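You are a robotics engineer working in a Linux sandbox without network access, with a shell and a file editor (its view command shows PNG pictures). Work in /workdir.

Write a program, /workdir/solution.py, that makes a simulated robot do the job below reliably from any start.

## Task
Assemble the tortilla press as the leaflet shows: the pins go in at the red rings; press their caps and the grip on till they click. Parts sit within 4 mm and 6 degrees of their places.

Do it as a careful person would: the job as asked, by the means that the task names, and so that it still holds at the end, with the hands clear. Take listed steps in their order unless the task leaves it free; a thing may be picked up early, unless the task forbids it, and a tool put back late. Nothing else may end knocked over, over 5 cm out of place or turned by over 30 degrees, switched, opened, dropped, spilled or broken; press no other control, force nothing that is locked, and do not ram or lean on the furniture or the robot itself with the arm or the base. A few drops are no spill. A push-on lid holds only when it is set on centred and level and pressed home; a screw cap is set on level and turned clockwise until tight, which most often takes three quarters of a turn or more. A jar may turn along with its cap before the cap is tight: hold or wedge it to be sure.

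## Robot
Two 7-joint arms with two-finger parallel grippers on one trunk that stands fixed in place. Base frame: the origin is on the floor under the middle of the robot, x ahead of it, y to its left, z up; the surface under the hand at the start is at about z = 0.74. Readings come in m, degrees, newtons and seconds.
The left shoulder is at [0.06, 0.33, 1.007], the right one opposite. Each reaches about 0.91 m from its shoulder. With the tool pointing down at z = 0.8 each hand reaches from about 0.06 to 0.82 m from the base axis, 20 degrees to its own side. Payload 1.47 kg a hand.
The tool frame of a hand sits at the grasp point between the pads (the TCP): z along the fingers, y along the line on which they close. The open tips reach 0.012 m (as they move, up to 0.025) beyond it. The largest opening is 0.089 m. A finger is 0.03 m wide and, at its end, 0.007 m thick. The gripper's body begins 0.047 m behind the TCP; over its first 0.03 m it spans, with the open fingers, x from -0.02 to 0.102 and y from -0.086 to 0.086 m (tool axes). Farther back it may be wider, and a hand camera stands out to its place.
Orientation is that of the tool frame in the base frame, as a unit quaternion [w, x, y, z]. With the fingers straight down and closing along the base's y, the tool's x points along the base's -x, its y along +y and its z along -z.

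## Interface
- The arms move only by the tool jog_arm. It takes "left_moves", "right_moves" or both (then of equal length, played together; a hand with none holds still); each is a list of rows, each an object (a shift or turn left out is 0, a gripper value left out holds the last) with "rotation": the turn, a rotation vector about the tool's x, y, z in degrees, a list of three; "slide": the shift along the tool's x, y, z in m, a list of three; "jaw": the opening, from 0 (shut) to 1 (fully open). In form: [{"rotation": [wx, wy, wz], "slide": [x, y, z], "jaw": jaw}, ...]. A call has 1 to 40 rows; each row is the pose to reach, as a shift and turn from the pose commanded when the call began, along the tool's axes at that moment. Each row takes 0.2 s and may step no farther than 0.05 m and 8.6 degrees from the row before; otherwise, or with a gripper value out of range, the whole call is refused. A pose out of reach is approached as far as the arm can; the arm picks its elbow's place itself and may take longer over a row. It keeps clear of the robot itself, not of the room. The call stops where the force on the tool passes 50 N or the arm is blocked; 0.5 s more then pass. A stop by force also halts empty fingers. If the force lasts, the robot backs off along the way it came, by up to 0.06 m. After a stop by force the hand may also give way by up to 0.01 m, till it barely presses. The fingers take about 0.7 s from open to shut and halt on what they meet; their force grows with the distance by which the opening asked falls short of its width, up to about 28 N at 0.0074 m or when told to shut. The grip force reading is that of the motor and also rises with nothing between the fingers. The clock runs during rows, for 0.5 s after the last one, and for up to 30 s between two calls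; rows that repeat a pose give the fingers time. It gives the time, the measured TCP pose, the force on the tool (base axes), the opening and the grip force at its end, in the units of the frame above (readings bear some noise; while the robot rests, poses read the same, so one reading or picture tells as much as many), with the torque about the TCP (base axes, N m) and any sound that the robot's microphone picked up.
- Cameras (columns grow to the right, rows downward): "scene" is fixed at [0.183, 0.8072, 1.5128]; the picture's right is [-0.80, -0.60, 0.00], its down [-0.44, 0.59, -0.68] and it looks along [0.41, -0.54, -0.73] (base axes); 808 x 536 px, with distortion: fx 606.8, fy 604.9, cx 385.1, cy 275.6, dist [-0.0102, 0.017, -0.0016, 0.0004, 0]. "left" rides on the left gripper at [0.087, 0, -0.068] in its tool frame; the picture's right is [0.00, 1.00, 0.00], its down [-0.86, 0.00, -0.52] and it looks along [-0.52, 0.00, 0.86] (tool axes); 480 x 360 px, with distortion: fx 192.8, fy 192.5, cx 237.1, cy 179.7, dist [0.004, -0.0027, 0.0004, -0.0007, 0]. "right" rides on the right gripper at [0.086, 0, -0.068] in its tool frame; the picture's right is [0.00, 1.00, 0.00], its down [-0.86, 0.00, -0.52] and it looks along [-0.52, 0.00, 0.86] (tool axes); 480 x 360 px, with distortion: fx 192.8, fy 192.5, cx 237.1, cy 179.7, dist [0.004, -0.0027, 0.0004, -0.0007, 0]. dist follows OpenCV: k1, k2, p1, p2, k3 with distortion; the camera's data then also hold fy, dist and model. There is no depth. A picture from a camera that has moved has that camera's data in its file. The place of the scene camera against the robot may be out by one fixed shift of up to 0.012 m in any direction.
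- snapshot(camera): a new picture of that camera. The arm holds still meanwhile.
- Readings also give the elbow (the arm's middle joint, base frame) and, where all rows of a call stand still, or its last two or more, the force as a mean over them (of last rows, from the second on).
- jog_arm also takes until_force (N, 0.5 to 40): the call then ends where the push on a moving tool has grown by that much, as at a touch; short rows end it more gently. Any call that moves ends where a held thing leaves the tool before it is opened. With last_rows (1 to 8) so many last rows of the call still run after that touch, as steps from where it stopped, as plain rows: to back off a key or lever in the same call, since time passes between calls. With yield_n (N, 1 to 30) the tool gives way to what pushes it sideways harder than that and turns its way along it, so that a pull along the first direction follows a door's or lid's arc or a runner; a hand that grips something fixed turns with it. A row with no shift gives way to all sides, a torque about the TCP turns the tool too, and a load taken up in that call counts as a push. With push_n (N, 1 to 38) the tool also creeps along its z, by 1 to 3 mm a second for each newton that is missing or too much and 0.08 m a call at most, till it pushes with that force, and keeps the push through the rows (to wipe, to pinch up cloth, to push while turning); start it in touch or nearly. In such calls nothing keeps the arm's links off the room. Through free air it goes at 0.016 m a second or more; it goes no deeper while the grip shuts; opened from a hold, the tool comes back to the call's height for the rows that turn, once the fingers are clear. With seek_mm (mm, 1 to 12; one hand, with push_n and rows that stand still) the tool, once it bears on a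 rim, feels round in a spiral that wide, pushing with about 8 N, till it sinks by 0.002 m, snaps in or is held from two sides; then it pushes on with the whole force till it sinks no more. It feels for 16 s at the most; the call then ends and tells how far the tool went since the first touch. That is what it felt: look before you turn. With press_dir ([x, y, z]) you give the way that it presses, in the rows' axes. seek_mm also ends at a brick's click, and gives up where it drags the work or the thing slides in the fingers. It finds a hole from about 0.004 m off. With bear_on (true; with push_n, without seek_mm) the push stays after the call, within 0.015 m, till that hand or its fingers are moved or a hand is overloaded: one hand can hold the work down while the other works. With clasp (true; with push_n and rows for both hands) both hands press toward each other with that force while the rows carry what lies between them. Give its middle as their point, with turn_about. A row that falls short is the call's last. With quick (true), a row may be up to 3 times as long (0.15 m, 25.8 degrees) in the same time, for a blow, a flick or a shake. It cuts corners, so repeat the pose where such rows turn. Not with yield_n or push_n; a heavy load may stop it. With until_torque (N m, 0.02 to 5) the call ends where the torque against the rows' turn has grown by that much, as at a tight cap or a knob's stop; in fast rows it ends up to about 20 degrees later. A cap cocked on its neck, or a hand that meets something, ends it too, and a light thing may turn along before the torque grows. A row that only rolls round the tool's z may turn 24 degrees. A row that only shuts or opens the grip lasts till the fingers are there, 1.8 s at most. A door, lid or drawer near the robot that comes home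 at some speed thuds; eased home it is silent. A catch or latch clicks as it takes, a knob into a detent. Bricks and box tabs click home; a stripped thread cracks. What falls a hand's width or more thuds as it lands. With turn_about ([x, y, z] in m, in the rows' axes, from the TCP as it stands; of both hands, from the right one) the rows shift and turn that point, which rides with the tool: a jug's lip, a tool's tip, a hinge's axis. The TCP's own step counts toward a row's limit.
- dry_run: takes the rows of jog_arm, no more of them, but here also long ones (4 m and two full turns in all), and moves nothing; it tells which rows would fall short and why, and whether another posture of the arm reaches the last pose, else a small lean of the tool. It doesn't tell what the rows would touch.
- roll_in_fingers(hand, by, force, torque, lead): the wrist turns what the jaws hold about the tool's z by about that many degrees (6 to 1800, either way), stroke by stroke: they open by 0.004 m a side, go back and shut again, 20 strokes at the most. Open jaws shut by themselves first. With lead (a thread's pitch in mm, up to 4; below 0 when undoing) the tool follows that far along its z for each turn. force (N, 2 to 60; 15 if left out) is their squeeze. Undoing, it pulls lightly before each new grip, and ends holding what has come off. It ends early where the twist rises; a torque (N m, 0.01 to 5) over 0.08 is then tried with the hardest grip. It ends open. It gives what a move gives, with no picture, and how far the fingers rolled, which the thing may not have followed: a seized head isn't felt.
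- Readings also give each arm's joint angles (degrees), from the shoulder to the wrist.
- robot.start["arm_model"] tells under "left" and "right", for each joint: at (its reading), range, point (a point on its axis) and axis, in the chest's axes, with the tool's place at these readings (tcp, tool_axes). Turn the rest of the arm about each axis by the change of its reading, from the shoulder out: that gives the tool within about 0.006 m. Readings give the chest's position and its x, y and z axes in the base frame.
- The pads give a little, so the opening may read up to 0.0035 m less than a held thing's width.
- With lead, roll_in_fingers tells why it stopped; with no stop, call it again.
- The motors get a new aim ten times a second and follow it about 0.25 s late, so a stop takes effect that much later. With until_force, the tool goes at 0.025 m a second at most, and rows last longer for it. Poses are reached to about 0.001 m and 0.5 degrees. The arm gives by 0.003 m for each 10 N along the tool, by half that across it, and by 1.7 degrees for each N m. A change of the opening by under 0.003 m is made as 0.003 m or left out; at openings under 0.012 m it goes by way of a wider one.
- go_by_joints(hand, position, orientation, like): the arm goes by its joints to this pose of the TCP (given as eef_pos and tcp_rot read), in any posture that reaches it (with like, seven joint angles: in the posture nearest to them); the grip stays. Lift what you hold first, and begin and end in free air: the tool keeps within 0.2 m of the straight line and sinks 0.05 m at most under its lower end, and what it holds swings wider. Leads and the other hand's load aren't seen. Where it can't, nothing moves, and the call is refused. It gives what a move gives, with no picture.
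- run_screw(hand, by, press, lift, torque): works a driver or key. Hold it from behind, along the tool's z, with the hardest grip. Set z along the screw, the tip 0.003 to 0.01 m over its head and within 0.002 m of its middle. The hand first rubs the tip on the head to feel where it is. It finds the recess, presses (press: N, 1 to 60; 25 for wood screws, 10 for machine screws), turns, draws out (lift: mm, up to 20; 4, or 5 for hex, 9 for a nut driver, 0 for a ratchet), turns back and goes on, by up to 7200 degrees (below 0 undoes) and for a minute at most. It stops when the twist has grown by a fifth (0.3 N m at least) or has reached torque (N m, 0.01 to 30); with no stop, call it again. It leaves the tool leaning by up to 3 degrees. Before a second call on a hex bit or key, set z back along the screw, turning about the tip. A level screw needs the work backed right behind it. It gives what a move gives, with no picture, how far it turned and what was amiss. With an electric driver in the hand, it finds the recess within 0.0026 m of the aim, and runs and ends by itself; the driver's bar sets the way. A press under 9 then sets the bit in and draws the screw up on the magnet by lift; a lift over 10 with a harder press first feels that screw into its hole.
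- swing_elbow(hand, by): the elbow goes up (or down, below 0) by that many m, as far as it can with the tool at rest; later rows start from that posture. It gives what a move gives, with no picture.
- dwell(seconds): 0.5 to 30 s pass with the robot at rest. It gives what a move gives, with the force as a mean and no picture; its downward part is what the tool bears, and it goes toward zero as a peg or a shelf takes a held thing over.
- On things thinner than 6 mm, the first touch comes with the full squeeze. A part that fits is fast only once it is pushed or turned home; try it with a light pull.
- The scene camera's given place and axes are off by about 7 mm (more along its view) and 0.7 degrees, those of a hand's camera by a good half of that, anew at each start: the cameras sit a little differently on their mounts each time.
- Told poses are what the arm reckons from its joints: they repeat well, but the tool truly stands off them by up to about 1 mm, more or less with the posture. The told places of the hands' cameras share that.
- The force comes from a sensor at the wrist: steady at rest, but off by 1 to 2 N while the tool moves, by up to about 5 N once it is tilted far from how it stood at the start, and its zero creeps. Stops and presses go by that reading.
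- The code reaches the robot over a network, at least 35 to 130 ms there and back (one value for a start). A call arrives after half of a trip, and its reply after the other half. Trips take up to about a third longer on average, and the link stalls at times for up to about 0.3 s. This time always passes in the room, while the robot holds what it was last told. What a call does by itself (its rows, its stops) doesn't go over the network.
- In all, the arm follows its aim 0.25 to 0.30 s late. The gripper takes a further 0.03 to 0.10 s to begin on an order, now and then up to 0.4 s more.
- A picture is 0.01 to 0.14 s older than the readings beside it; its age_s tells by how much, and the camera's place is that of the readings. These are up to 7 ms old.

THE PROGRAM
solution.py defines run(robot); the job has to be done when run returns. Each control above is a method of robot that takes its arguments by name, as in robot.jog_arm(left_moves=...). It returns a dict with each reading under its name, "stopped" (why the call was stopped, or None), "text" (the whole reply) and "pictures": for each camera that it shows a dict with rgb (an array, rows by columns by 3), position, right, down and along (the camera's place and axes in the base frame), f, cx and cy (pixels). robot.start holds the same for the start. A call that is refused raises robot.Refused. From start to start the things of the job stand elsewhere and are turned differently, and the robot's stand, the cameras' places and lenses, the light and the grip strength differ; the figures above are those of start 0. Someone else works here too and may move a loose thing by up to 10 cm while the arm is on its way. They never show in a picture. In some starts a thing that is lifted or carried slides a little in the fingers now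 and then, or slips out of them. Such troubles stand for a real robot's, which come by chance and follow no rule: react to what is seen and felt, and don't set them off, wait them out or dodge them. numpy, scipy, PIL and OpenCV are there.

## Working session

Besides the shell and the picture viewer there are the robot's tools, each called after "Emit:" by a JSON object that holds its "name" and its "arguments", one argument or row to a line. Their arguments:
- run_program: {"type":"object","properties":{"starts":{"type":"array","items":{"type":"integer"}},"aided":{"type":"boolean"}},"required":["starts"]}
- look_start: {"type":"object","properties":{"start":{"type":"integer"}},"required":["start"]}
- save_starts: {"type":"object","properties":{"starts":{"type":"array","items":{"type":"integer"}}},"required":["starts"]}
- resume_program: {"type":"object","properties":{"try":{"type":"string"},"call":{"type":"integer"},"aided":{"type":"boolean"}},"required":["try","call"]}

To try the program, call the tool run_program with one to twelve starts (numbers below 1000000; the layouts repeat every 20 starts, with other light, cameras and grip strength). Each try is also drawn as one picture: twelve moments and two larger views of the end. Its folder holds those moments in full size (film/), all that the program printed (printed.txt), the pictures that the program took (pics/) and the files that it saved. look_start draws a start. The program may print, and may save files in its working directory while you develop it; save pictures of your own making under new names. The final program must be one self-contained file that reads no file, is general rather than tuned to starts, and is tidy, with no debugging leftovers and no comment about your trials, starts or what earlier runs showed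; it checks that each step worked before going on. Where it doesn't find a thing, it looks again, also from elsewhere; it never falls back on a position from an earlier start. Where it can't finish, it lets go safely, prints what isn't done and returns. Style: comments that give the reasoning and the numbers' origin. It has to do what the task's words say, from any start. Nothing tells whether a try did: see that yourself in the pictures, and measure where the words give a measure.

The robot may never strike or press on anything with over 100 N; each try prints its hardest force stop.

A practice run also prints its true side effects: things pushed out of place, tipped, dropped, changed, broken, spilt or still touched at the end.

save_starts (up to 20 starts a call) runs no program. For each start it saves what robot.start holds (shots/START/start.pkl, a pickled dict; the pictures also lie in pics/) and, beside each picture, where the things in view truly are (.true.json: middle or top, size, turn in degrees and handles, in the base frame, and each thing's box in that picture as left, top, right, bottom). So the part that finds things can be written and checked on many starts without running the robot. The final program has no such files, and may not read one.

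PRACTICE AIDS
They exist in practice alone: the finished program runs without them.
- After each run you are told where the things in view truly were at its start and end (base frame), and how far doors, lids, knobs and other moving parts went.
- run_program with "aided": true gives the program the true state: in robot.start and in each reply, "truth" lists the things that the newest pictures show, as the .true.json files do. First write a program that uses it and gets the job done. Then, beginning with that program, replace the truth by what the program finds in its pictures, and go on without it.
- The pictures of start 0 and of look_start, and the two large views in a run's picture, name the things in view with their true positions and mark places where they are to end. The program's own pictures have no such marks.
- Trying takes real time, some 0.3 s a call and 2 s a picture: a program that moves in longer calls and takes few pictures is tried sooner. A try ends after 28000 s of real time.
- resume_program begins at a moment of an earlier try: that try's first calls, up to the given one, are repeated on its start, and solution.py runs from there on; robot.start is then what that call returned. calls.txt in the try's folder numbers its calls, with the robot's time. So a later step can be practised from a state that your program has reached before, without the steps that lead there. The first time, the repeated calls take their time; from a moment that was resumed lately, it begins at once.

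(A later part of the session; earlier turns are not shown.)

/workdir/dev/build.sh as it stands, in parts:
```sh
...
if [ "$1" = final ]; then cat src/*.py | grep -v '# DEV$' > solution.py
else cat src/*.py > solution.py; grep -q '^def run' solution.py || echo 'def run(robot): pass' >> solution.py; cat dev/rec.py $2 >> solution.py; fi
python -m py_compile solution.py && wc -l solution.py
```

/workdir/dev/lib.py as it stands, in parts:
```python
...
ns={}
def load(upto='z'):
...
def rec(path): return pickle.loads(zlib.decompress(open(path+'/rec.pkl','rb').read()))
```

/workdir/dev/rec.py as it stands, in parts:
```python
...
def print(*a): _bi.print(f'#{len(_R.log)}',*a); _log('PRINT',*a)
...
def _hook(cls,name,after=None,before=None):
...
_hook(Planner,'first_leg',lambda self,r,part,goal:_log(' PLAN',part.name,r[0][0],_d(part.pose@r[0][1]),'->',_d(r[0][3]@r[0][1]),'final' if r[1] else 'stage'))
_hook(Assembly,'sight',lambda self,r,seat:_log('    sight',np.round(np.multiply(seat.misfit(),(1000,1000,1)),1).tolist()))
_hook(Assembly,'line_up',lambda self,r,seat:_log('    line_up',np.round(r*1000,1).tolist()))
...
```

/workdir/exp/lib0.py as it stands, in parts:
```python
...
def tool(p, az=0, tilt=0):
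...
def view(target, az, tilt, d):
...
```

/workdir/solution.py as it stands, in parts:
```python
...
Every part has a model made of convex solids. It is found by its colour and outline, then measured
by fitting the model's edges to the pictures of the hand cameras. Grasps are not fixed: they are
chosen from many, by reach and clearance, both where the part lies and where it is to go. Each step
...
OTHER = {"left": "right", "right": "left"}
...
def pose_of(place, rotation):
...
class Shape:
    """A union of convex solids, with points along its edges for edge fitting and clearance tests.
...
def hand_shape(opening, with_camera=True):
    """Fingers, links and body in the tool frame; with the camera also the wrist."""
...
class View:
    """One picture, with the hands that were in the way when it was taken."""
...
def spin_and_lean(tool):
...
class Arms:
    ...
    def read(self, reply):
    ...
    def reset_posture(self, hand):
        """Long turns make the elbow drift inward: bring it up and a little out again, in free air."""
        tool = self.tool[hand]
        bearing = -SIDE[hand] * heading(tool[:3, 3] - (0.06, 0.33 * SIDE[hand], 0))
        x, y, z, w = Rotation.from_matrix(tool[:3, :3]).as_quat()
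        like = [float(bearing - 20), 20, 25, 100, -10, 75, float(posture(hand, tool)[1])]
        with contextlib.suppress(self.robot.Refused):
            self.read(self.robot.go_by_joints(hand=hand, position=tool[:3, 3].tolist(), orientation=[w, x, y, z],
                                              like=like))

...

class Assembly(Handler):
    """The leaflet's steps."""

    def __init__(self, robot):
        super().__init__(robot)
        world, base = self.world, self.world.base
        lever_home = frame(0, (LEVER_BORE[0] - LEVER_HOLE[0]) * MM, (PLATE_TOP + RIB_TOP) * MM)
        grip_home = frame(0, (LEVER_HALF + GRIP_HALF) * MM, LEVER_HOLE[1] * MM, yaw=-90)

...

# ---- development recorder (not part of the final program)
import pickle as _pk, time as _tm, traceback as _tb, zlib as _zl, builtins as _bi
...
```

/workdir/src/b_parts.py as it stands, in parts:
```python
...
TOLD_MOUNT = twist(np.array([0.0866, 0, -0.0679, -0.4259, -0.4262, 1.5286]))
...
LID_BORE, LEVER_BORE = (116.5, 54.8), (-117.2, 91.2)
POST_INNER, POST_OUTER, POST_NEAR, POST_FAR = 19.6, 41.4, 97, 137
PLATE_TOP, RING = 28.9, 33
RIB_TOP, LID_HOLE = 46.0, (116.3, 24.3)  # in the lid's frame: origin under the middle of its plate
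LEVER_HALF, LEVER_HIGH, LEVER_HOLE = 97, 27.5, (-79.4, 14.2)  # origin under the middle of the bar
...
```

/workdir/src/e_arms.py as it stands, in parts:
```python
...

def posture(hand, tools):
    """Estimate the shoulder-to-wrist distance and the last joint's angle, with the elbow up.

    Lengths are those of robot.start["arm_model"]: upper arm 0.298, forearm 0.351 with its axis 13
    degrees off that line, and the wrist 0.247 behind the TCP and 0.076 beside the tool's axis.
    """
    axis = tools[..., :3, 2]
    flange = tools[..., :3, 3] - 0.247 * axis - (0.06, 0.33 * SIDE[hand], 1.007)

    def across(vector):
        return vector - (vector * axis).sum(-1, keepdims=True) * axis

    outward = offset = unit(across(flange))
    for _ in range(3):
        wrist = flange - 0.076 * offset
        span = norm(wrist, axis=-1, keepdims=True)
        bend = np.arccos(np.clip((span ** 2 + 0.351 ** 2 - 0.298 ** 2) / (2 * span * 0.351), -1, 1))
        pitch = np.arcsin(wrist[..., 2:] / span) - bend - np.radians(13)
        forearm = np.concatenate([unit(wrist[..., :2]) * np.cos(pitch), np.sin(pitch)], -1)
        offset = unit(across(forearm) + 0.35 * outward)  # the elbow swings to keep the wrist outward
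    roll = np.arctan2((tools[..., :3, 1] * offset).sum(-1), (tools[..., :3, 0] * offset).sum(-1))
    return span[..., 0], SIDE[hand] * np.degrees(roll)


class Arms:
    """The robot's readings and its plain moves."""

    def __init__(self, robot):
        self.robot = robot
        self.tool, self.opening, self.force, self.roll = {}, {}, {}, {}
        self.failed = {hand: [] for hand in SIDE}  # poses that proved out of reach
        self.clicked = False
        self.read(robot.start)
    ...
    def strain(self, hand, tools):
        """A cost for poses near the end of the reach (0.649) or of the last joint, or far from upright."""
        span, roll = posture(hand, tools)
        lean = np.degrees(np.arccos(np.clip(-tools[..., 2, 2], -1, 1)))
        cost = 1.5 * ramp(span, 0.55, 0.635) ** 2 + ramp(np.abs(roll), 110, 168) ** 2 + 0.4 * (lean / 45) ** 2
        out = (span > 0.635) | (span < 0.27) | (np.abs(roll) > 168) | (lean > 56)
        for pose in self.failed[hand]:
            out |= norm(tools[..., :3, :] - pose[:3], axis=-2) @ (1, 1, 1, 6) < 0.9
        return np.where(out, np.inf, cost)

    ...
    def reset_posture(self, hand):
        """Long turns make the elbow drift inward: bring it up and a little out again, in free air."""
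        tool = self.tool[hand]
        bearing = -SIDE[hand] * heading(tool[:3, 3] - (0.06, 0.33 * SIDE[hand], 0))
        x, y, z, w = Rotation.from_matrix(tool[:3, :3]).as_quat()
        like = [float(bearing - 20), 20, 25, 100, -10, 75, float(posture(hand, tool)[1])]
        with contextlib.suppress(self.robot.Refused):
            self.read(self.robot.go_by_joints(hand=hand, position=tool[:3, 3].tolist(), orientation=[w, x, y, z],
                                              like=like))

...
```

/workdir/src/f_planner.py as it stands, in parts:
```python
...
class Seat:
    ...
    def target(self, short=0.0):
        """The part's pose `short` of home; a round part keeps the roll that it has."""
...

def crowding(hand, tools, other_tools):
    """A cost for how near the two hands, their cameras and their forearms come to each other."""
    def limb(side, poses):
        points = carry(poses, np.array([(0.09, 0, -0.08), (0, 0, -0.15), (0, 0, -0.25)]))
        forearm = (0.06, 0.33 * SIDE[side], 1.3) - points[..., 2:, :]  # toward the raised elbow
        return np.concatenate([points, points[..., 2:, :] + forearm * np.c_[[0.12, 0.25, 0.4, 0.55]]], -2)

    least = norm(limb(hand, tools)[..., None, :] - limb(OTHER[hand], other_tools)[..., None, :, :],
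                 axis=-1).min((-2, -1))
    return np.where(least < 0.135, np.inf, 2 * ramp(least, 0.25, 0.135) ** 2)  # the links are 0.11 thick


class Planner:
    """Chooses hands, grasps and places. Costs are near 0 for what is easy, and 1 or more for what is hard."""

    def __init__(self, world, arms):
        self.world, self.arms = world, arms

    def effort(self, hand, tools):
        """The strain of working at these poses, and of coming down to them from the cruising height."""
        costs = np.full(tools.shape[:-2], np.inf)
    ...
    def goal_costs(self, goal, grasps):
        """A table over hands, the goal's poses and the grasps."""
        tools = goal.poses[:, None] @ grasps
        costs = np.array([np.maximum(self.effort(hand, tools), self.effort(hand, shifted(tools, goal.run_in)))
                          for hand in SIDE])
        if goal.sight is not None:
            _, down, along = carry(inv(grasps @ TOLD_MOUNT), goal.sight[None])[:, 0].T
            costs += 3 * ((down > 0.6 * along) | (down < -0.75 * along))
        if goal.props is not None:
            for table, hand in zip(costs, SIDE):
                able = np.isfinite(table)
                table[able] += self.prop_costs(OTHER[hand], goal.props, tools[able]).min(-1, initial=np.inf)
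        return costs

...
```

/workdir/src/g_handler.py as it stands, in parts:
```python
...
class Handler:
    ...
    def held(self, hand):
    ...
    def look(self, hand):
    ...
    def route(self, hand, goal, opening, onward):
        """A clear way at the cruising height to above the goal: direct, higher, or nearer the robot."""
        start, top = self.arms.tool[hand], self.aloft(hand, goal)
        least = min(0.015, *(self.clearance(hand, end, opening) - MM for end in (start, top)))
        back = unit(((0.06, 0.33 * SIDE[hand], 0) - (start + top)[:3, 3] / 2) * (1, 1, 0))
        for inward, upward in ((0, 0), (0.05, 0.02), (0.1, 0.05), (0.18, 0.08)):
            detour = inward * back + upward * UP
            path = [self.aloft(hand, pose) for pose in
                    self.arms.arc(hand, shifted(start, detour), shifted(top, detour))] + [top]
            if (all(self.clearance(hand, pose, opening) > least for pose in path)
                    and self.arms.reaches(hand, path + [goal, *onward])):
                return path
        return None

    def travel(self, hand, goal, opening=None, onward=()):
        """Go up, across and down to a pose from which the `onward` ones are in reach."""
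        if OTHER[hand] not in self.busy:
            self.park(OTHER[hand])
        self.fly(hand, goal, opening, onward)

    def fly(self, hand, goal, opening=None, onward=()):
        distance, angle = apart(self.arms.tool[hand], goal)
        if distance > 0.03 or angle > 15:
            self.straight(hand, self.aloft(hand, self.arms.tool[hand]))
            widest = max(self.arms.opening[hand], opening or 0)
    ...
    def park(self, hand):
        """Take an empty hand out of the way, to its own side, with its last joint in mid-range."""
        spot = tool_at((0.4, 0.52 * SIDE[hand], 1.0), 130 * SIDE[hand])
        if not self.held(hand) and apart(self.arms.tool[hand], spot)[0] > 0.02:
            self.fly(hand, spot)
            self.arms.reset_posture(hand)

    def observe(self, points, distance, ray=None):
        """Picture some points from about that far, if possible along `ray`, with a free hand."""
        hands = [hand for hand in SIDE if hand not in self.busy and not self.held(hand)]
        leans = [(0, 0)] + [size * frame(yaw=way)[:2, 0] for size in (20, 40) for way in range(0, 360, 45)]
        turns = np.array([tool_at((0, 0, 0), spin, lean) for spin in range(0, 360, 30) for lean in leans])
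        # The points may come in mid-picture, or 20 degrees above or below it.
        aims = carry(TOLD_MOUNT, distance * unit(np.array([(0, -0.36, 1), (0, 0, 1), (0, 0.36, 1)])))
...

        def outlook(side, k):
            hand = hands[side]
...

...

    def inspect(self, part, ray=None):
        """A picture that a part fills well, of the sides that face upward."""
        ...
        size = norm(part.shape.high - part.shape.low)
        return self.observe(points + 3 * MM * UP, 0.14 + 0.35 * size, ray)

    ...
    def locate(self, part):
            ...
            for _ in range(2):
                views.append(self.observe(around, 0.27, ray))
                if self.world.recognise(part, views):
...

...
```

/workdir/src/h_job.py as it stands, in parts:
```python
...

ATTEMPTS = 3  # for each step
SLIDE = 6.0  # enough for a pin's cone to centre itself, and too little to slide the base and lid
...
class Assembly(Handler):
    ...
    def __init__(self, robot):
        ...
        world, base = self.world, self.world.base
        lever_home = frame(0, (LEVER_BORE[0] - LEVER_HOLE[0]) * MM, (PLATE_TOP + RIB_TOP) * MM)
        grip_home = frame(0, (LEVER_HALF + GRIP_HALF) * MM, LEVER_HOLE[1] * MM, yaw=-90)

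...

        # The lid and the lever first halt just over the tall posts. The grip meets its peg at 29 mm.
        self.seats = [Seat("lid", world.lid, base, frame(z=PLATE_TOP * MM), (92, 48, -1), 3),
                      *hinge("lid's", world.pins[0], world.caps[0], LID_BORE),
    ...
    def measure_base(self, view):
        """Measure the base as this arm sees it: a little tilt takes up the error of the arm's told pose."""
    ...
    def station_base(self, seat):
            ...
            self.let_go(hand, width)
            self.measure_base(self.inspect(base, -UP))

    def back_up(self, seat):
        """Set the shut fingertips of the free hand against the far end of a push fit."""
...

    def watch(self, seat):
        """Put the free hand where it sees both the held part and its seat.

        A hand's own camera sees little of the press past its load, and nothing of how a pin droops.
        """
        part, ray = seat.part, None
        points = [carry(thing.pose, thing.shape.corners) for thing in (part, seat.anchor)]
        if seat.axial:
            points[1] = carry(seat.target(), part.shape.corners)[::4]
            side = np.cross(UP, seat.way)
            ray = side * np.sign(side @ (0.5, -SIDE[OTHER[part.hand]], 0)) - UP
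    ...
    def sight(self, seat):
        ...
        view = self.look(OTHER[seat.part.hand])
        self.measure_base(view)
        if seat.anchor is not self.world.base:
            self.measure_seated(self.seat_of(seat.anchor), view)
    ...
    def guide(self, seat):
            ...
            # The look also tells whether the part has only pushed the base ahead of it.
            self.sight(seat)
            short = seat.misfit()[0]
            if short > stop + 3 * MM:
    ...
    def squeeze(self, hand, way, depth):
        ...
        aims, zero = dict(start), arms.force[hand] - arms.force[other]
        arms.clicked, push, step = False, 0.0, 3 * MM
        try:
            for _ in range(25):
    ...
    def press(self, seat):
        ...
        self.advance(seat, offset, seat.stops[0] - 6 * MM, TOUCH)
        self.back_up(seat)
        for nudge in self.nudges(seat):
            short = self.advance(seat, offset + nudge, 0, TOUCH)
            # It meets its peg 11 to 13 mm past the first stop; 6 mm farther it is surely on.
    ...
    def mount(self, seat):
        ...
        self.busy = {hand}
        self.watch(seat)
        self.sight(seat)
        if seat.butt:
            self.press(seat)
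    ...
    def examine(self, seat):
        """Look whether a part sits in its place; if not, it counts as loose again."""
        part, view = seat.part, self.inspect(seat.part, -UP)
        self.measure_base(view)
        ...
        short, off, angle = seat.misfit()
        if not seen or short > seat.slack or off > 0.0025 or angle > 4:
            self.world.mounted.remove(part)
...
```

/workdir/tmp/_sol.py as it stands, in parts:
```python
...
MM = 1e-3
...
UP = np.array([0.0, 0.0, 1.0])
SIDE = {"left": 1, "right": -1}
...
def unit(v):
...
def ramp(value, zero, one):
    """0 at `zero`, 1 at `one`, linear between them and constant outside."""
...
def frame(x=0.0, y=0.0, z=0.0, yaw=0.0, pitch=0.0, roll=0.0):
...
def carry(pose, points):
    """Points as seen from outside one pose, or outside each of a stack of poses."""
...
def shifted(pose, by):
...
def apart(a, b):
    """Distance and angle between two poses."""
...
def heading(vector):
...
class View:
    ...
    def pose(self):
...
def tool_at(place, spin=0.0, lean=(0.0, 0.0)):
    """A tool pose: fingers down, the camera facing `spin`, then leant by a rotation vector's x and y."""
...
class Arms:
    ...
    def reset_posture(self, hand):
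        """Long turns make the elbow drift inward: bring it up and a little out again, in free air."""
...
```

```bash
cd /workdir && grep "# 79 " runs/009_start28/log.txt | cut -c90-400; python - <<'E'
import sys; sys.path.insert(0,'dev')
from lib import *
s,log=rec('runs/009_start28'); r=log[78][2]; print(r['text'][:600]); print(r['right_joint angles'],r['right_elbow'],r['left_eef_pos'],r['left_elbow'])
E
sed -n '/# 240 /,$p' runs/009_start21/log.txt | grep -v go_by | cut -c1-130; sed -n '/# 272 /,$p' runs/009_start23/log.txt | cut -c1-260; python dev/show.py runs/009_start21 1.6 2 189 248; python dev/show.py runs/009_start21 1.6 2 189 248
```

```text
of reach, approached as far as the arm can: row 11 (row 11: the arm would meet the other arm; short by 0.005 m and 0.0 degrees)
time_s: 184.1
left_eef_pos: [0.4615, 0.083, 0.9176]
left_tcp_rot: [-0.002, 0.697, 0.696, -0.173]
left_force: [2.7, 0.7, 0.3]
left_torque: [0.0, 0.09, -0.01]
left_width: 0.0885
left_grasp_force: 0.1
left_joint angles: [-13.7, 11.0, 39.2, 115.3, 13.2, 63.7, 108.8]
left_elbow: [0.1611, 0.3201, 1.2871]
right_eef_pos: [0.4142, 0.0168, 0.8102]
right_tcp_rot: [0.127, -0.033, 0.983, -0.128]
right_force: [-3.4, -2.4, 0.4]
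right_torque: [0.11, -0.36, 0.0]
right_width: 0.0213
right_grasp_force: 25.9
right_joint angles: [17.8, 24.4, 36.4, 118.5, -45.4, 53.5, -100.2]
right_elbow: [0.203, -0.252, 1.256]
rig
[17.8, 24.4, 36.4, 118.5, -45.4, 53.5, -100.2] [0.203, -0.252, 1.256] [0.4615, 0.083, 0.9176] [0.1611, 0.3201, 1.2871]
  # 240 t540 jog 10.0  L [594.6, 108.7, 892.5] 172/0 w40.4 F[0.0, 0.04, -0.89] 
 EXAMINE [2.2, 1.4, 0.3]
  # 241 t541 jog 10.0  L [594.5, 108.7, 898.7] 172/0 w40.4 F[0.11, 0.41, -0.71] 
  # 243 t546 jog   L [400.4, 520.2, 999.7] 130/0 w40.4 F[-0.22, 0.11, -0.53] el[0.01, 0.35, 1.3] 
  # 245 t551 jog 10.0  R [355.3, 42.7, 909.3] 30/40 w88.8 F[-0.54, 0.19, 0.14] 
  # 247 t558 jog   R [564.6, 21.9, 957.6] -90/20 w88.8 F[-0.32, 0.41, 0.03] el[0.24, -0.33, 1.24] 
  # 248 snap right
      fit base 0.60 [-0.9, -0.0, 0.8] [-0.0, 0.0, 0.1]
      fit base 0.65 [-1.3, 0.0, 0.3] [0.0, -0.0, 0.3]
      fit lid 0.68 [-0.1, -0.1, 0.1] [0.0, 0.0, -0.1]
      fit lid 0.69 [-0.1, -0.1, 0.3] [0.0, 0.3, -0.1]
      fit lever 0.49 [3.4, -1.4, -0.0] [-0.1, -0.0, 0.1]
      fit lever 0.45 [3.1, 0.3, 5.2] [-0.7, -0.2, 0.1]
PRINT lever: it is not in its place
FAILED lever [-0.   3.7  0.1]
PRINT calls 248 real 745 cpu 24
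  # 272 t642 jog   L [478.1, 4.0, 852.2] 93/33 w0.0 F[1.89, -12.14, -0.44] R [453.6, 138.3, 846.3] -96/47 w21.2 F[3.21, 9.89, -2.23] 
  # 273 t644 jog   L [477.0, 4.0, 852.5] 93/34 w0.0 F[2.42, -19.29, -0.36] R [452.5, 138.2, 846.2] -96/47 w21.2 F[3.98, 14.05, -3.48] 
  # 274 t645 jog   L [475.7, 5.2, 852.5] 93/34 w0.0 F[1.27, -23.86, -0.03] R [450.0, 138.2, 846.0] -96/46 w21.2 F[3.42, 19.15, -5.25] heard: snap
  # 275 t647 jog   L [475.8, 3.9, 852.8] 93/33 w0.0 F[0.42, -0.67, -0.01] R [450.5, 138.8, 845.6] -97/47 w21.2 F[0.01, -0.68, -2.08] 
  # 276 t648 jog   R [450.2, 139.6, 846.0] -97/47 w25.6 F[-0.19, -2.2, -0.16] el[0.23, -0.18, 1.2] 
  # 277 t651 jog 10.0  R [419.5, 151.2, 876.4] -97/47 w25.6 F[-0.32, -2.35, 0.45] 
  # 278 t653 jog 10.0  L [474.8, -16.4, 852.9] 93/33 w0.0 F[0.07, -0.21, -0.24] 
 EXAMINE [-2.7, 4.1, 0.2]
  # 279 t656 jog 10.0  L [475.0, -16.0, 902.3] 93/33 w0.0 F[-0.19, -0.27, -0.44] 
  # 280 t657 swing_elbow   L [474.9, -16.0, 902.2] 93/33 w0.0 F[-0.4, -0.3, -0.6] el[0.25, 0.27, 1.23] left hand out of reach, approached as far as the arm can: row 1
PRINT lever's pin's cap: the left arm finds no way to where it is needed
 EXAMINE [-2.7, 4.1, 0.2]
  # 281 t658 swing_elbow   L [474.9, -16.0, 902.2] 93/33 w0.0 F[-0.1, -0.2, -0.3] el[0.25, 0.27, 1.23] left hand out of reach, approached as far as the arm can: row 1
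PRINT lever's pin's cap: the left arm finds no way to where it is needed
 EXAMINE [-2.7, 4.1, 0.2]
  # 282 t660 swing_elbow   L [475.0, -16.0, 902.2] 93/33 w0.0 F[-0.5, -0.5, -0.4] el[0.25, 0.27, 1.23] left hand out of reach, approached as far as the arm can: row 1
PRINT lever's pin's cap: the left arm finds no way to where it is needed
FAILED lever's pin's cap [-2.7  4.1  0.2]
PRINT calls 282 real 821 cpu 32
```

View /workdir/tmp/a.png

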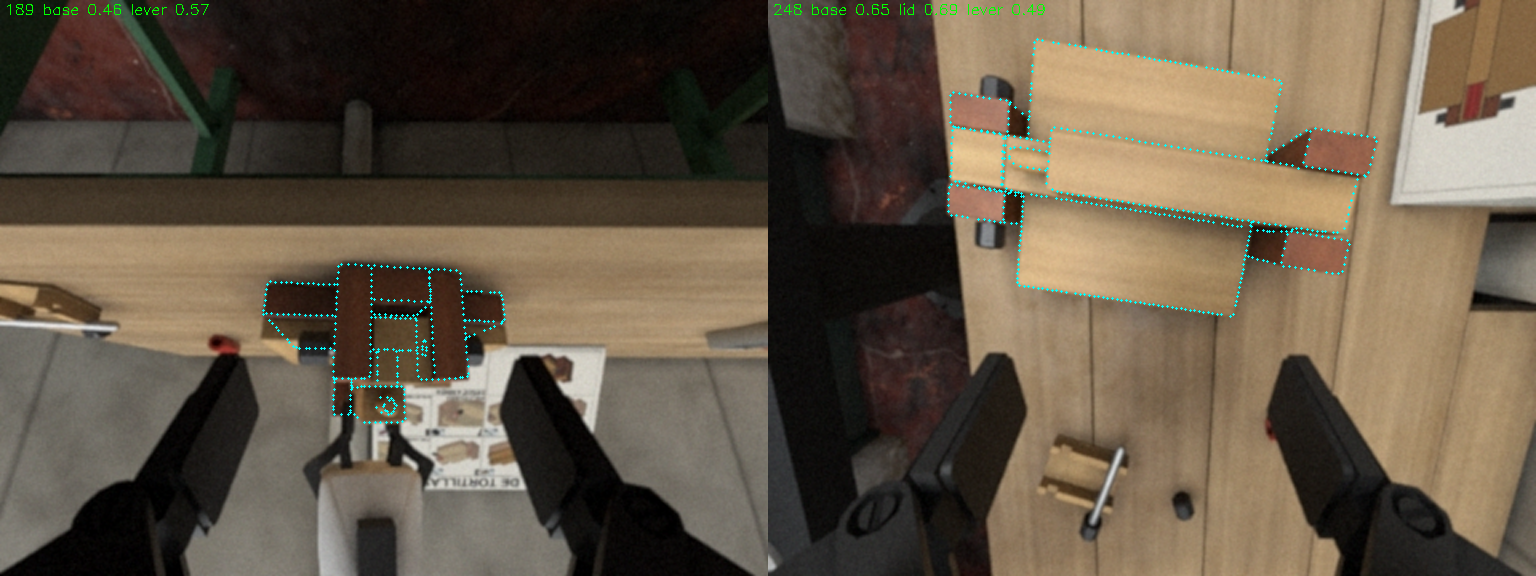

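```bash
cd /workdir && cat >> dev/lib.py <<'E'
class _Stop(BaseException): pass
class Fake:
    """Replays a run's replies; after `upto` calls it stops, or (free) pretends that moves succeed."""
    class Refused(Exception): pass
    def __init__(s,start,log,upto): s.start,s.log,s.upto,s.n=start,log,upto,0
    def __getattr__(s,name):
        def call(**k):
            if s.n>=s.upto or s.log[s.n][0]!=name: raise _Stop(name)
            s.n+=1; r=s.log[s.n-1][2]
            if isinstance(r,str): raise s.Refused(r)
            return r
        return call
def job_at(S,run,upto):
    """The state of a run after so many calls, as a job of the present code."""
    cache=f'/workdir/tmp/job_{run}_{upto}.pkl'; start,log=rec('/workdir/runs/'+run)
    if not os.path.exists(cache):
        src=open(f'/workdir/runs/{run}/solution.py').read().split('# ---- development recorder')[0]; ns={'print':lambda *a:None}; exec(src,ns)
        jobs=[]; init=ns['Assembly'].__init__
        def keep(self,robot): jobs.append(self); init(self,robot)
        ns['Assembly'].__init__=keep; f=Fake(start,log,upto)
        try: ns['run'](f)
        except _Stop: pass
        j=jobs[0]; w=j.world; assert f.n==upto,f.n
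        pickle.dump(dict(parts=[{k:v for k,v in vars(p).items() if k not in('kind','shape')} for p in w.parts+[w.rest]],mounted=[w.parts.index(p) for p in w.mounted],cams={h:(c.offset,c.wood) for h,c in j.cameras.items()},
             room=[(sh.solids,T) for sh,T in w.room],inland=w.inland,bare=w.bare,arms={k:v for k,v in vars(j.arms).items() if k!='robot'},busy=j.busy),open(cache,'wb'))
    st=pickle.load(open(cache,'rb')); job=S.Assembly(Fake(start,log,0)); w=job.world
    for p,d in zip(w.parts+[w.rest],st['parts']): vars(p).update(d)
    w.mounted=[w.parts[k] for k in st['mounted']]; vars(job.arms).update(st['arms']); job.busy=st['busy']
    for h,(o,wd) in st['cams'].items(): job.cameras[h].offset,job.cameras[h].wood=o,wd
    w.room=[(S.Shape(s,spacing=0.02 if k==2 else 1),T) for k,(s,T) in enumerate(st['room'])]; w.inland,w.bare=st['inland'],st['bare']; job.log=log
    return job
def view_at(S,job,n):
    name,k,r=job.log[n-1]; c=k['camera']; last=[x[2] for x in job.log[:n] if x[0] in('jog_arm','go_by_joints','swing_elbow') and not isinstance(x[2],str)][-1]; o=S.OTHER[c]
    w,x,y,z=last[o+'_tcp_rot']; return S.View(r['pictures'][c],job.cameras[c],last[c+'_width'],(S.hand_shape(last[o+'_width']),S.pose_of(last[o+'_eef_pos'],S.Rotation.from_quat([x,y,z,w]))))
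def dd(S,T):
    sp,l=S.spin_and_lean(T); return f'{(T[:3,3]*1000).round().astype(int).tolist()} {sp:.0f}/{np.linalg.norm(l):.0f}'
E
cat > dev/t12.py <<'E'
import sys; sys.path.insert(0,'dev')
from lib import *
S=load('h'); globals().update({k:v for k,v in vars(S).items() if not k.startswith('__')})
job=job_at(S,'009_start20',65); print({h:dd(S,T) for h,T in job.arms.tool.items()},job.busy,[p.hand for p in job.world.parts])
print(job.world.room[1][1][:3,3])
s,_=rec('runs/009_start20'); m=s['arm_model']['left']; print(m if not isinstance(m,dict) else {k:v for k,v in m.items()})
E
python dev/t12.py; tail -12 runs/009_start20/log.txt | cut -c1-150
```

```text
{'left': '[742, 16, 815] 95/33', 'right': '[401, -520, 1000] -130/0'} {'left'} [None, None, None, None, 'left', None, None, None]
[0.9125 0.     0.74  ]
{'at': [80.89, -44.63, -47.05, 127.6, -31.1, 86.8, -134.56], 'range': [[-175.0, 175.0], [-116.0, 118.0], [-175.0, 175.0], [-3.0, 181.0], [-175.0, 175.0], [-95.0, 178.0], [-175.0, 175.0]], 'point': [[0.06, 0.33, 0.0], [0.06, 0.33, 0.0], [0.0274, 0.5333, 0.2085], [0.0694, 0.5142, 0.2336], [0.3405, 0.2962, 0.2811], [0.3405, 0.2962, 0.2811], [0.3941, 0.2422, 0.1842]], 'axis': [[0.0, 0.0, -1.0], [0.9874, 0.1584, 0.0], [0.1113, -0.6937, -0.7116], [0.5902, 0.6222, -0.5142], [-0.7013, 0.7107, 0.055], [0.7119, 0.7023, 0.0018], [-0.0019, -0.0006, 1.0]], 'slides': [False, False, False, False, False, False, False], 'tcp': [0.3944, 0.2423, 0.0344], 'tool_axes': [[-1.0, -0.0009, -0.0019], [-0.0009, 1.0, 0.0006], [0.0019, 0.0006, -1.0]]}
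  # 59 snap left
      fit pin 0.57 [0.0, 0.2, -0.1] [0.0, 0.0, 0.7]
  # 60 t144 jog 10.0  L [431.2, -154.8, 782.8] 86/15 w30.4 F[-0.5, 0.35, -0.67] 
  # 61 t145 jog   L [431.2, -154.9, 782.8] 86/15 w21.3 F[-0.76, 0.48, -0.52] el[0.26, 0.16, 1.14] 
  # 62 t151 jog 10.0  L [431.5, -154.8, 908.2] 86/15 w21.3 F[-0.54, 0.45, -1.24] 
  # 64 t155 jog   L [741.0, 15.9, 909.0] 95/33 w21.3 F[-0.82, -0.27, -1.77] el[0.3, 0.22, 1.15] 
  # 65 t160 jog 10.0  L [741.7, 15.7, 814.6] 95/33 w21.3 F[-1.16, -0.73, -1.89] 
PRINT lid's pin: there is no place to look from
PRINT lid's pin: there is no place to look from
PRINT lid's pin: there is no place to look from
FAILED lid's pin [122.2   0.5   0.4]
PRINT calls 65 real 194 cpu 18
```

```bash
cd /workdir && python - <<'E'
p='src/e_arms.py'; s=open(p).read()
a=s.index('def posture(hand, tools):'); b=s.index('class Arms:')
s=s[:a]+'''def shoulder(hand):
    return np.array([0.06, 0.33 * SIDE[hand], 1.007])


def posture(hand, tools):
    """Estimate the shoulder-to-wrist distance, the last joint's angle, the wrist and the raised elbow.

    Lengths are those of robot.start["arm_model"]: upper arm 0.298, forearm 0.351 with its axis 13
    degrees off that line, and the wrist 0.247 behind the TCP and 0.076 beside the tool's axis.
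    """
    axis = tools[..., :3, 2]
    flange = tools[..., :3, 3] - 0.247 * axis - shoulder(hand)

    def across(vector):
        return vector - (vector * axis).sum(-1, keepdims=True) * axis

    def rising(vector, pitch):
        return np.concatenate([unit(vector[..., :2]) * np.cos(pitch), np.sin(pitch)], -1)

    outward = offset = unit(across(flange))
    for _ in range(3):
        wrist = flange - 0.076 * offset
        span = norm(wrist, axis=-1, keepdims=True)
        bend = np.arccos(np.clip((span ** 2 + 0.351 ** 2 - 0.298 ** 2) / (2 * span * 0.351), -1, 1))
        pitch = np.arcsin(wrist[..., 2:] / span) - bend
        # The elbow swings a little to keep the wrist outward.
        offset = unit(across(rising(wrist, pitch - np.radians(13))) + 0.35 * outward)
    roll = np.arctan2((tools[..., :3, 1] * offset).sum(-1), (tools[..., :3, 0] * offset).sum(-1))
    elbow = wrist - 0.351 * rising(wrist, pitch)
    return span[..., 0], SIDE[hand] * np.degrees(roll), wrist + shoulder(hand), elbow + shoulder(hand)


def limb(hand, tools):
    """Points along the camera, the hand and the forearm."""
    wrist, elbow = (point[..., None, :] for point in posture(hand, tools)[2:])
    on_hand = carry(tools, np.array([(0.08, 0, -0.08), (0, 0, -0.09), (0, 0, -0.17), (0, 0, -0.25)]))
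    return np.concatenate([on_hand, wrist + (elbow - wrist) * np.c_[[0, 0.25, 0.5, 0.75, 1]]], -2)


'''+s[b:]
s=s.replace("span, roll = posture(hand, tools)\n","span, roll = posture(hand, tools)[:2]\n").replace("heading(tool[:3, 3] - (0.06, 0.33 * SIDE[hand], 0))","heading(tool[:3, 3] - shoulder(hand))")
open(p,'w').write(s)
p='src/f_planner.py'; s=open(p).read()
a=s.index('def crowding('); b=s.index('class Planner:')
s=s[:a]+'''def crowding(hand, tools, other_tools):
    """A cost for how near the two arms come to each other, and for crossing them."""
    points, others = limb(hand, tools), limb(OTHER[hand], other_tools)
    least = norm(points[..., None, :] - others[..., None, :, :], axis=-1).min((-2, -1))
    crossed = ramp(SIDE[hand] * (others[..., 2, 1] - points[..., 2, 1]), -0.03, 0.1)
    return np.where(least < 0.135, np.inf, 2 * ramp(least, 0.25, 0.135) ** 2 + 2 * crossed)  # links are 0.11 thick


'''+s[b:]
open(p,'w').write(s)
p='src/g_handler.py'; s=open(p).read()
s=s.replace("unit(((0.06, 0.33 * SIDE[hand], 0) - (start + top)[:3, 3] / 2)","unit((shoulder(hand) - (start + top)[:3, 3] / 2)")
open(p,'w').write(s)
E
cat > dev/t12.py <<'E'
import sys; sys.path.insert(0,'dev')
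from lib import *
S=load('h'); globals().update({k:v for k,v in vars(S).items() if not k.startswith('__')})
for run,ns in (('009_start28',(75,79)),('009_start23',(274,279)),('009_start21',(186,))):
    s,log=rec('runs/'+run)
    for n in ns:
        r=log[n-1][2]; T={}
        for h in SIDE: w,x,y,z=r[h+'_tcp_rot']; T[h]=pose_of(r[h+'_eef_pos'],Rotation.from_quat([x,y,z,w]))
        D=norm(limb('left',T['left'])[:,None]-limb('right',T['right'])[None],axis=-1)
        print(run,n,D.min().round(3),np.unravel_index(D.argmin(),D.shape),crowding('left',T['left'],T['right']),[(posture(h,T[h])[3]-r[h+'_elbow']).round(2) for h in SIDE])
E
python dev/t12.py
```

```text
009_start28 75 0.167 (np.int64(1), np.int64(2)) 1.0330691833572894 [array([-0.01, -0.03,  0.  ]), array([-0.05,  0.03,  0.01])]
009_start28 79 0.127 (np.int64(1), np.int64(2)) inf [array([-0.01, -0.03,  0.  ]), array([-0.05,  0.04,  0.01])]
009_start23 274 0.169 (np.int64(6), np.int64(4)) 2.987286782353898 [array([-0.02, -0.04,  0.  ]), array([-0.08,  0.04,  0.02])]
009_start23 279 0.166 (np.int64(7), np.int64(4)) 3.078222060766028 [array([-0.02, -0.03,  0.  ]), array([-0.08,  0.03,  0.02])]
009_start21 186 0.252 (np.int64(7), np.int64(3)) 0.5841756284428505 [array([0., 0., 0.]), array([ 0.13, -0.05,  0.04])]
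```

```bash
cd /workdir && python - <<'E'
p='src/f_planner.py'; s=open(p).read()
s=s.replace('''    return np.where(least < 0.135, np.inf, 2 * ramp(least, 0.25, 0.135) ** 2 + 2 * crossed)  # links are 0.11 thick
''','''    # The links touch when these points are 0.127 m apart.
    return np.where(least < 0.145, np.inf, 2 * ramp(least, 0.25, 0.135) ** 2 + 2 * crossed)
''')
s=s.replace('''                          for hand in SIDE])
        if goal.sight is not None:''','''                          for hand in SIDE])
        # An arm that comes from the far side lies over the press, and leaves the other no room to watch.
        costs += np.array([1.5 * max(0, -side * unit(goal.run_in)[1]) for side in SIDE.values()])[:, None, None]
        if goal.sight is not None:''')
open(p,'w').write(s)

p='src/g_handler.py'; s=open(p).read()
a=s.index('    def observe('); b=s.index('        def outlook(side, k):')
s=s[:a]+'''    def observe(self, points, distance, rays, coming=()):
        """Picture some points with a free hand: if possible from that far and along one of the `rays`.

        The hand also keeps clear of the poses to which the other one is `coming`.
        """
        hands = [hand for hand in SIDE if hand not in self.busy and not self.held(hand)]
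        leans = [(0, 0)] + [size * frame(yaw=way)[:2, 0] for size in (20, 40) for way in range(0, 360, 45)]
        turns = np.array([tool_at((0, 0, 0), spin, lean) for spin in range(0, 360, 30) for lean in leans])
        # The points may come in mid-picture, or 20 degrees above or below it.
        aims = [carry(TOLD_MOUNT, distance * scale * unit(np.array([0, down, 1])))
                for scale in (1, 1.3, 1.7) for down in (-0.36, 0, 0.36)]
        tools = np.vstack([shifted(turns, points.mean(0) - turns[:, :3, :3] @ aim) for aim in aims])
        sights = points.mean(0) - (tools @ TOLD_MOUNT)[:, :3, 3]
        costs = 8 * (1 - (unit(sights) @ unit(np.array(rays)).T).max(1)) + 2 * (norm(sights, axis=1) / distance - 1)
        costs = np.tile(costs, (len(hands), 1))
        for table, hand in zip(costs, hands):
            table += self.planner.effort(hand, tools) + norm(tools[:, :3, 3] - self.arms.tool[hand][:3, 3], axis=1)
            table += np.abs(posture(hand, tools)[1] - self.arms.roll[hand]) / 400
            if OTHER[hand] not in hands:
                table += 3 * np.max([crowding(hand, tools, pose) for pose in (self.arms.tool[OTHER[hand]], *coming)], 0)

'''+s[b:]
s=s.replace('''    def inspect(self, part, ray=None):''','''    def inspect(self, part, ray=-UP):''').replace("0.14 + 0.35 * size, ray)","0.14 + 0.35 * size, [ray])").replace("self.observe(around, 0.27, ray)","self.observe(around, 0.27, [ray])")
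s=s.replace('''        if OTHER[hand] not in self.busy:
            self.park(OTHER[hand])
        self.fly(hand, goal, opening, onward)
''','''        if OTHER[hand] not in self.busy:
            try:
                self.park(OTHER[hand])
            except Setback:  # perhaps this arm is in the other's way
                self.park(hand)
                self.park(OTHER[hand])
        self.fly(hand, goal, opening, onward)
''')
s=s.replace('''        """Take an empty hand out of the way, to its own side, with its last joint in mid-range."""
        spot = tool_at((0.4, 0.52 * SIDE[hand], 1.0), 130 * SIDE[hand])
        if not self.held(hand) and apart(self.arms.tool[hand], spot)[0] > 0.02:
            self.fly(hand, spot)
            self.arms.reset_posture(hand)
''','''        """Take a hand out of the way, to its own side, with its last joint in mid-range."""
        spot = tool_at((0.4, 0.52 * SIDE[hand], 1.0), 130 * SIDE[hand])
        if apart(self.arms.tool[hand], spot)[0] > 0.02:
            self.fly(hand, spot)
            self.arms.reset_posture(hand)
''')
open(p,'w').write(s)

p='src/h_job.py'; s=open(p).read()
s=s.replace("(PLATE_TOP + RIB_TOP) * MM)","(LEVER_BORE[1] - LEVER_HOLE[1]) * MM)").replace("frame(z=PLATE_TOP * MM), (92","frame(z=LID_SEAT * MM), (92")
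a=s.index('    def watch(self, seat):'); b=s.index('        self.measure_base(view)\n        if seat.anchor is not')
s=s[:a]+'''    def watch(self, seat):
        """Put the free hand where it sees the press, and the lid or lever from the side; returns its view."""
        part, base = seat.part, self.world.base
        points = [carry(thing.pose, thing.shape.corners) for thing in (base, seat.anchor if seat.axial else part)]
        rays = [base.pose[:3, :3] @ (x, y, -1.3) for x in (-1, 1) for y in (-0.7, 0, 0.7)] + [-UP] * seat.axial
        return self.observe(np.vstack(points) + 3 * MM * UP, 0.28, rays, [seat.target() @ part.grasp])

    def sight(self, seat, view):
        """Measure the press in the watching hand's view, and the held part too if it is a big one."""
'''+s[b:]
s=s.replace("            self.sight(seat)\n","            self.sight(seat, self.look(OTHER[hand]))\n").replace("        self.watch(seat)\n        self.sight(seat)\n","        self.sight(seat, self.watch(seat))\n")
s=s.replace("self.inspect(base, -UP)","self.inspect(base)").replace("self.inspect(seat.part, -UP)","self.inspect(seat.part)")
s=s.replace('''        arms.clicked, push, step = False, 0.0, 3 * MM
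''','''        push, step = 0.0, 3 * MM
''').replace('''        self.back_up(seat)
        for nudge in''','''        self.back_up(seat)
        self.arms.clicked = False
        for nudge in''')
s=s.replace("        if not seen or short > seat.slack or off > 0.0025 or angle > 4:","        if not seen or short > seat.slack or off > 0.003 or angle > 4 or (seat.butt and not seat.clicked):")
open(p,'w').write(s)
p='src/b_parts.py'; s=open(p).read()
s=s.replace("PLATE_TOP, RING = 28.9, 33","PLATE_TOP, LID_SEAT, RING = 28.9, 29.9, 33  # rounded edges make the plate look lower than it is")
open(p,'w').write(s)
p='dev/rec.py'; s=open(p).read()
s=s.replace("_hook(Assembly,'sight',lambda self,r,seat:","_hook(Assembly,'sight',lambda self,r,seat,v:")
open(p,'w').write(s)
E
sed -i 's/^ATTEMPTS = 3/ATTEMPTS = 4/' src/h_job.py; cat dev/t7.py; dev/build.sh dev
```

```text
# offline planning over the recorded surveys
import sys; sys.path.insert(0,'dev')
from lib import *
S=load('h'); globals().update({k:v for k,v in vars(S).items() if not k.startswith('__')})
class R: pass
for i in map(int,sys.argv[1:]):
    s,log=rec(f'runs/005_start{i}'); r=R(); r.start=s; job=Assembly(r); w=job.world
    def tp(s,o): w,x,y,z=s[o+'_tcp_rot']; return pose_of(s[o+'_eef_pos'],Rotation.from_quat([x,y,z,w]))
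    views=[]; last=s
    for n,k,rr in log:
        if n=='jog_arm': last=rr
        if n=='snapshot': c=k['camera']; views.append(View(rr['pictures'][c],job.cameras[c],.089,(hand_shape(.089),tp(last,OTHER[c]))))
    job.sweep=lambda:views; t=time.time(); job.survey(); print(i,f'{time.time()-t:.0f}s',errors(S,w,i))
    for p in w.caps+[w.grip]:
        p.pose=min((true_pose(S,p.name,t) for t in truth(i) if t['name']==NAMES[p.name]),key=lambda T:norm(T[:3,3]-p.pose[:3,3]))
    P=job.planner; t=time.time()
    print('  press effort',[round(float(P.press_effort(w.base.pose,[e])),2) for e in job.presses.values()])
    plan=P.better_station(list(job.presses.values()))
    if plan: print('  drag',plan[0],(plan[3]-w.base.pose)[:2,3].round(3),round(heading((inv(w.base.pose)@plan[3])[:,0])),[round(float(P.press_effort(plan[3],[e])),2) for e in job.presses.values()],f'{time.time()-t:.1f}s'); w.put(w.base,plan[3])
    def d(T): sp,l=spin_and_lean(T); return f'{sp:.0f}/{norm(l):.0f}'
    for seat in job.seats:
        part=seat.part; t=time.time(); goal=P.goal_for(seat); out=''
        try:
          for _ in range(3):
            c=P.transfer(part,part.pose,goal)[0]
            (h,g,wd,end),final=P.first_leg(part,goal)
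            out+=f' [{c:.1f}] {h[0]} {d(part.pose@g)}>{d(end@g)} tip{(carry(g,np.array([0,0,tip_reach(wd)]))*1000).round()[[0,2]].tolist()}'+('' if final else f' stage{end[:2,3].round(2)}')
            part.pose=end
            if final: break
          if seat.butt: cs=P.prop_costs(OTHER[h],goal.props,end@g); out+=f' prop {d(goal.props[0][cs.argmin()])} {cs.min():.1f}'
        except Setback as e: out+=str(e); part.pose=seat.anchor.pose@seat.home
        w.mounted.append(part); print('  ',seat.name[-9:],out,f'{time.time()-t:.0f}s')
2000 solution.py
```

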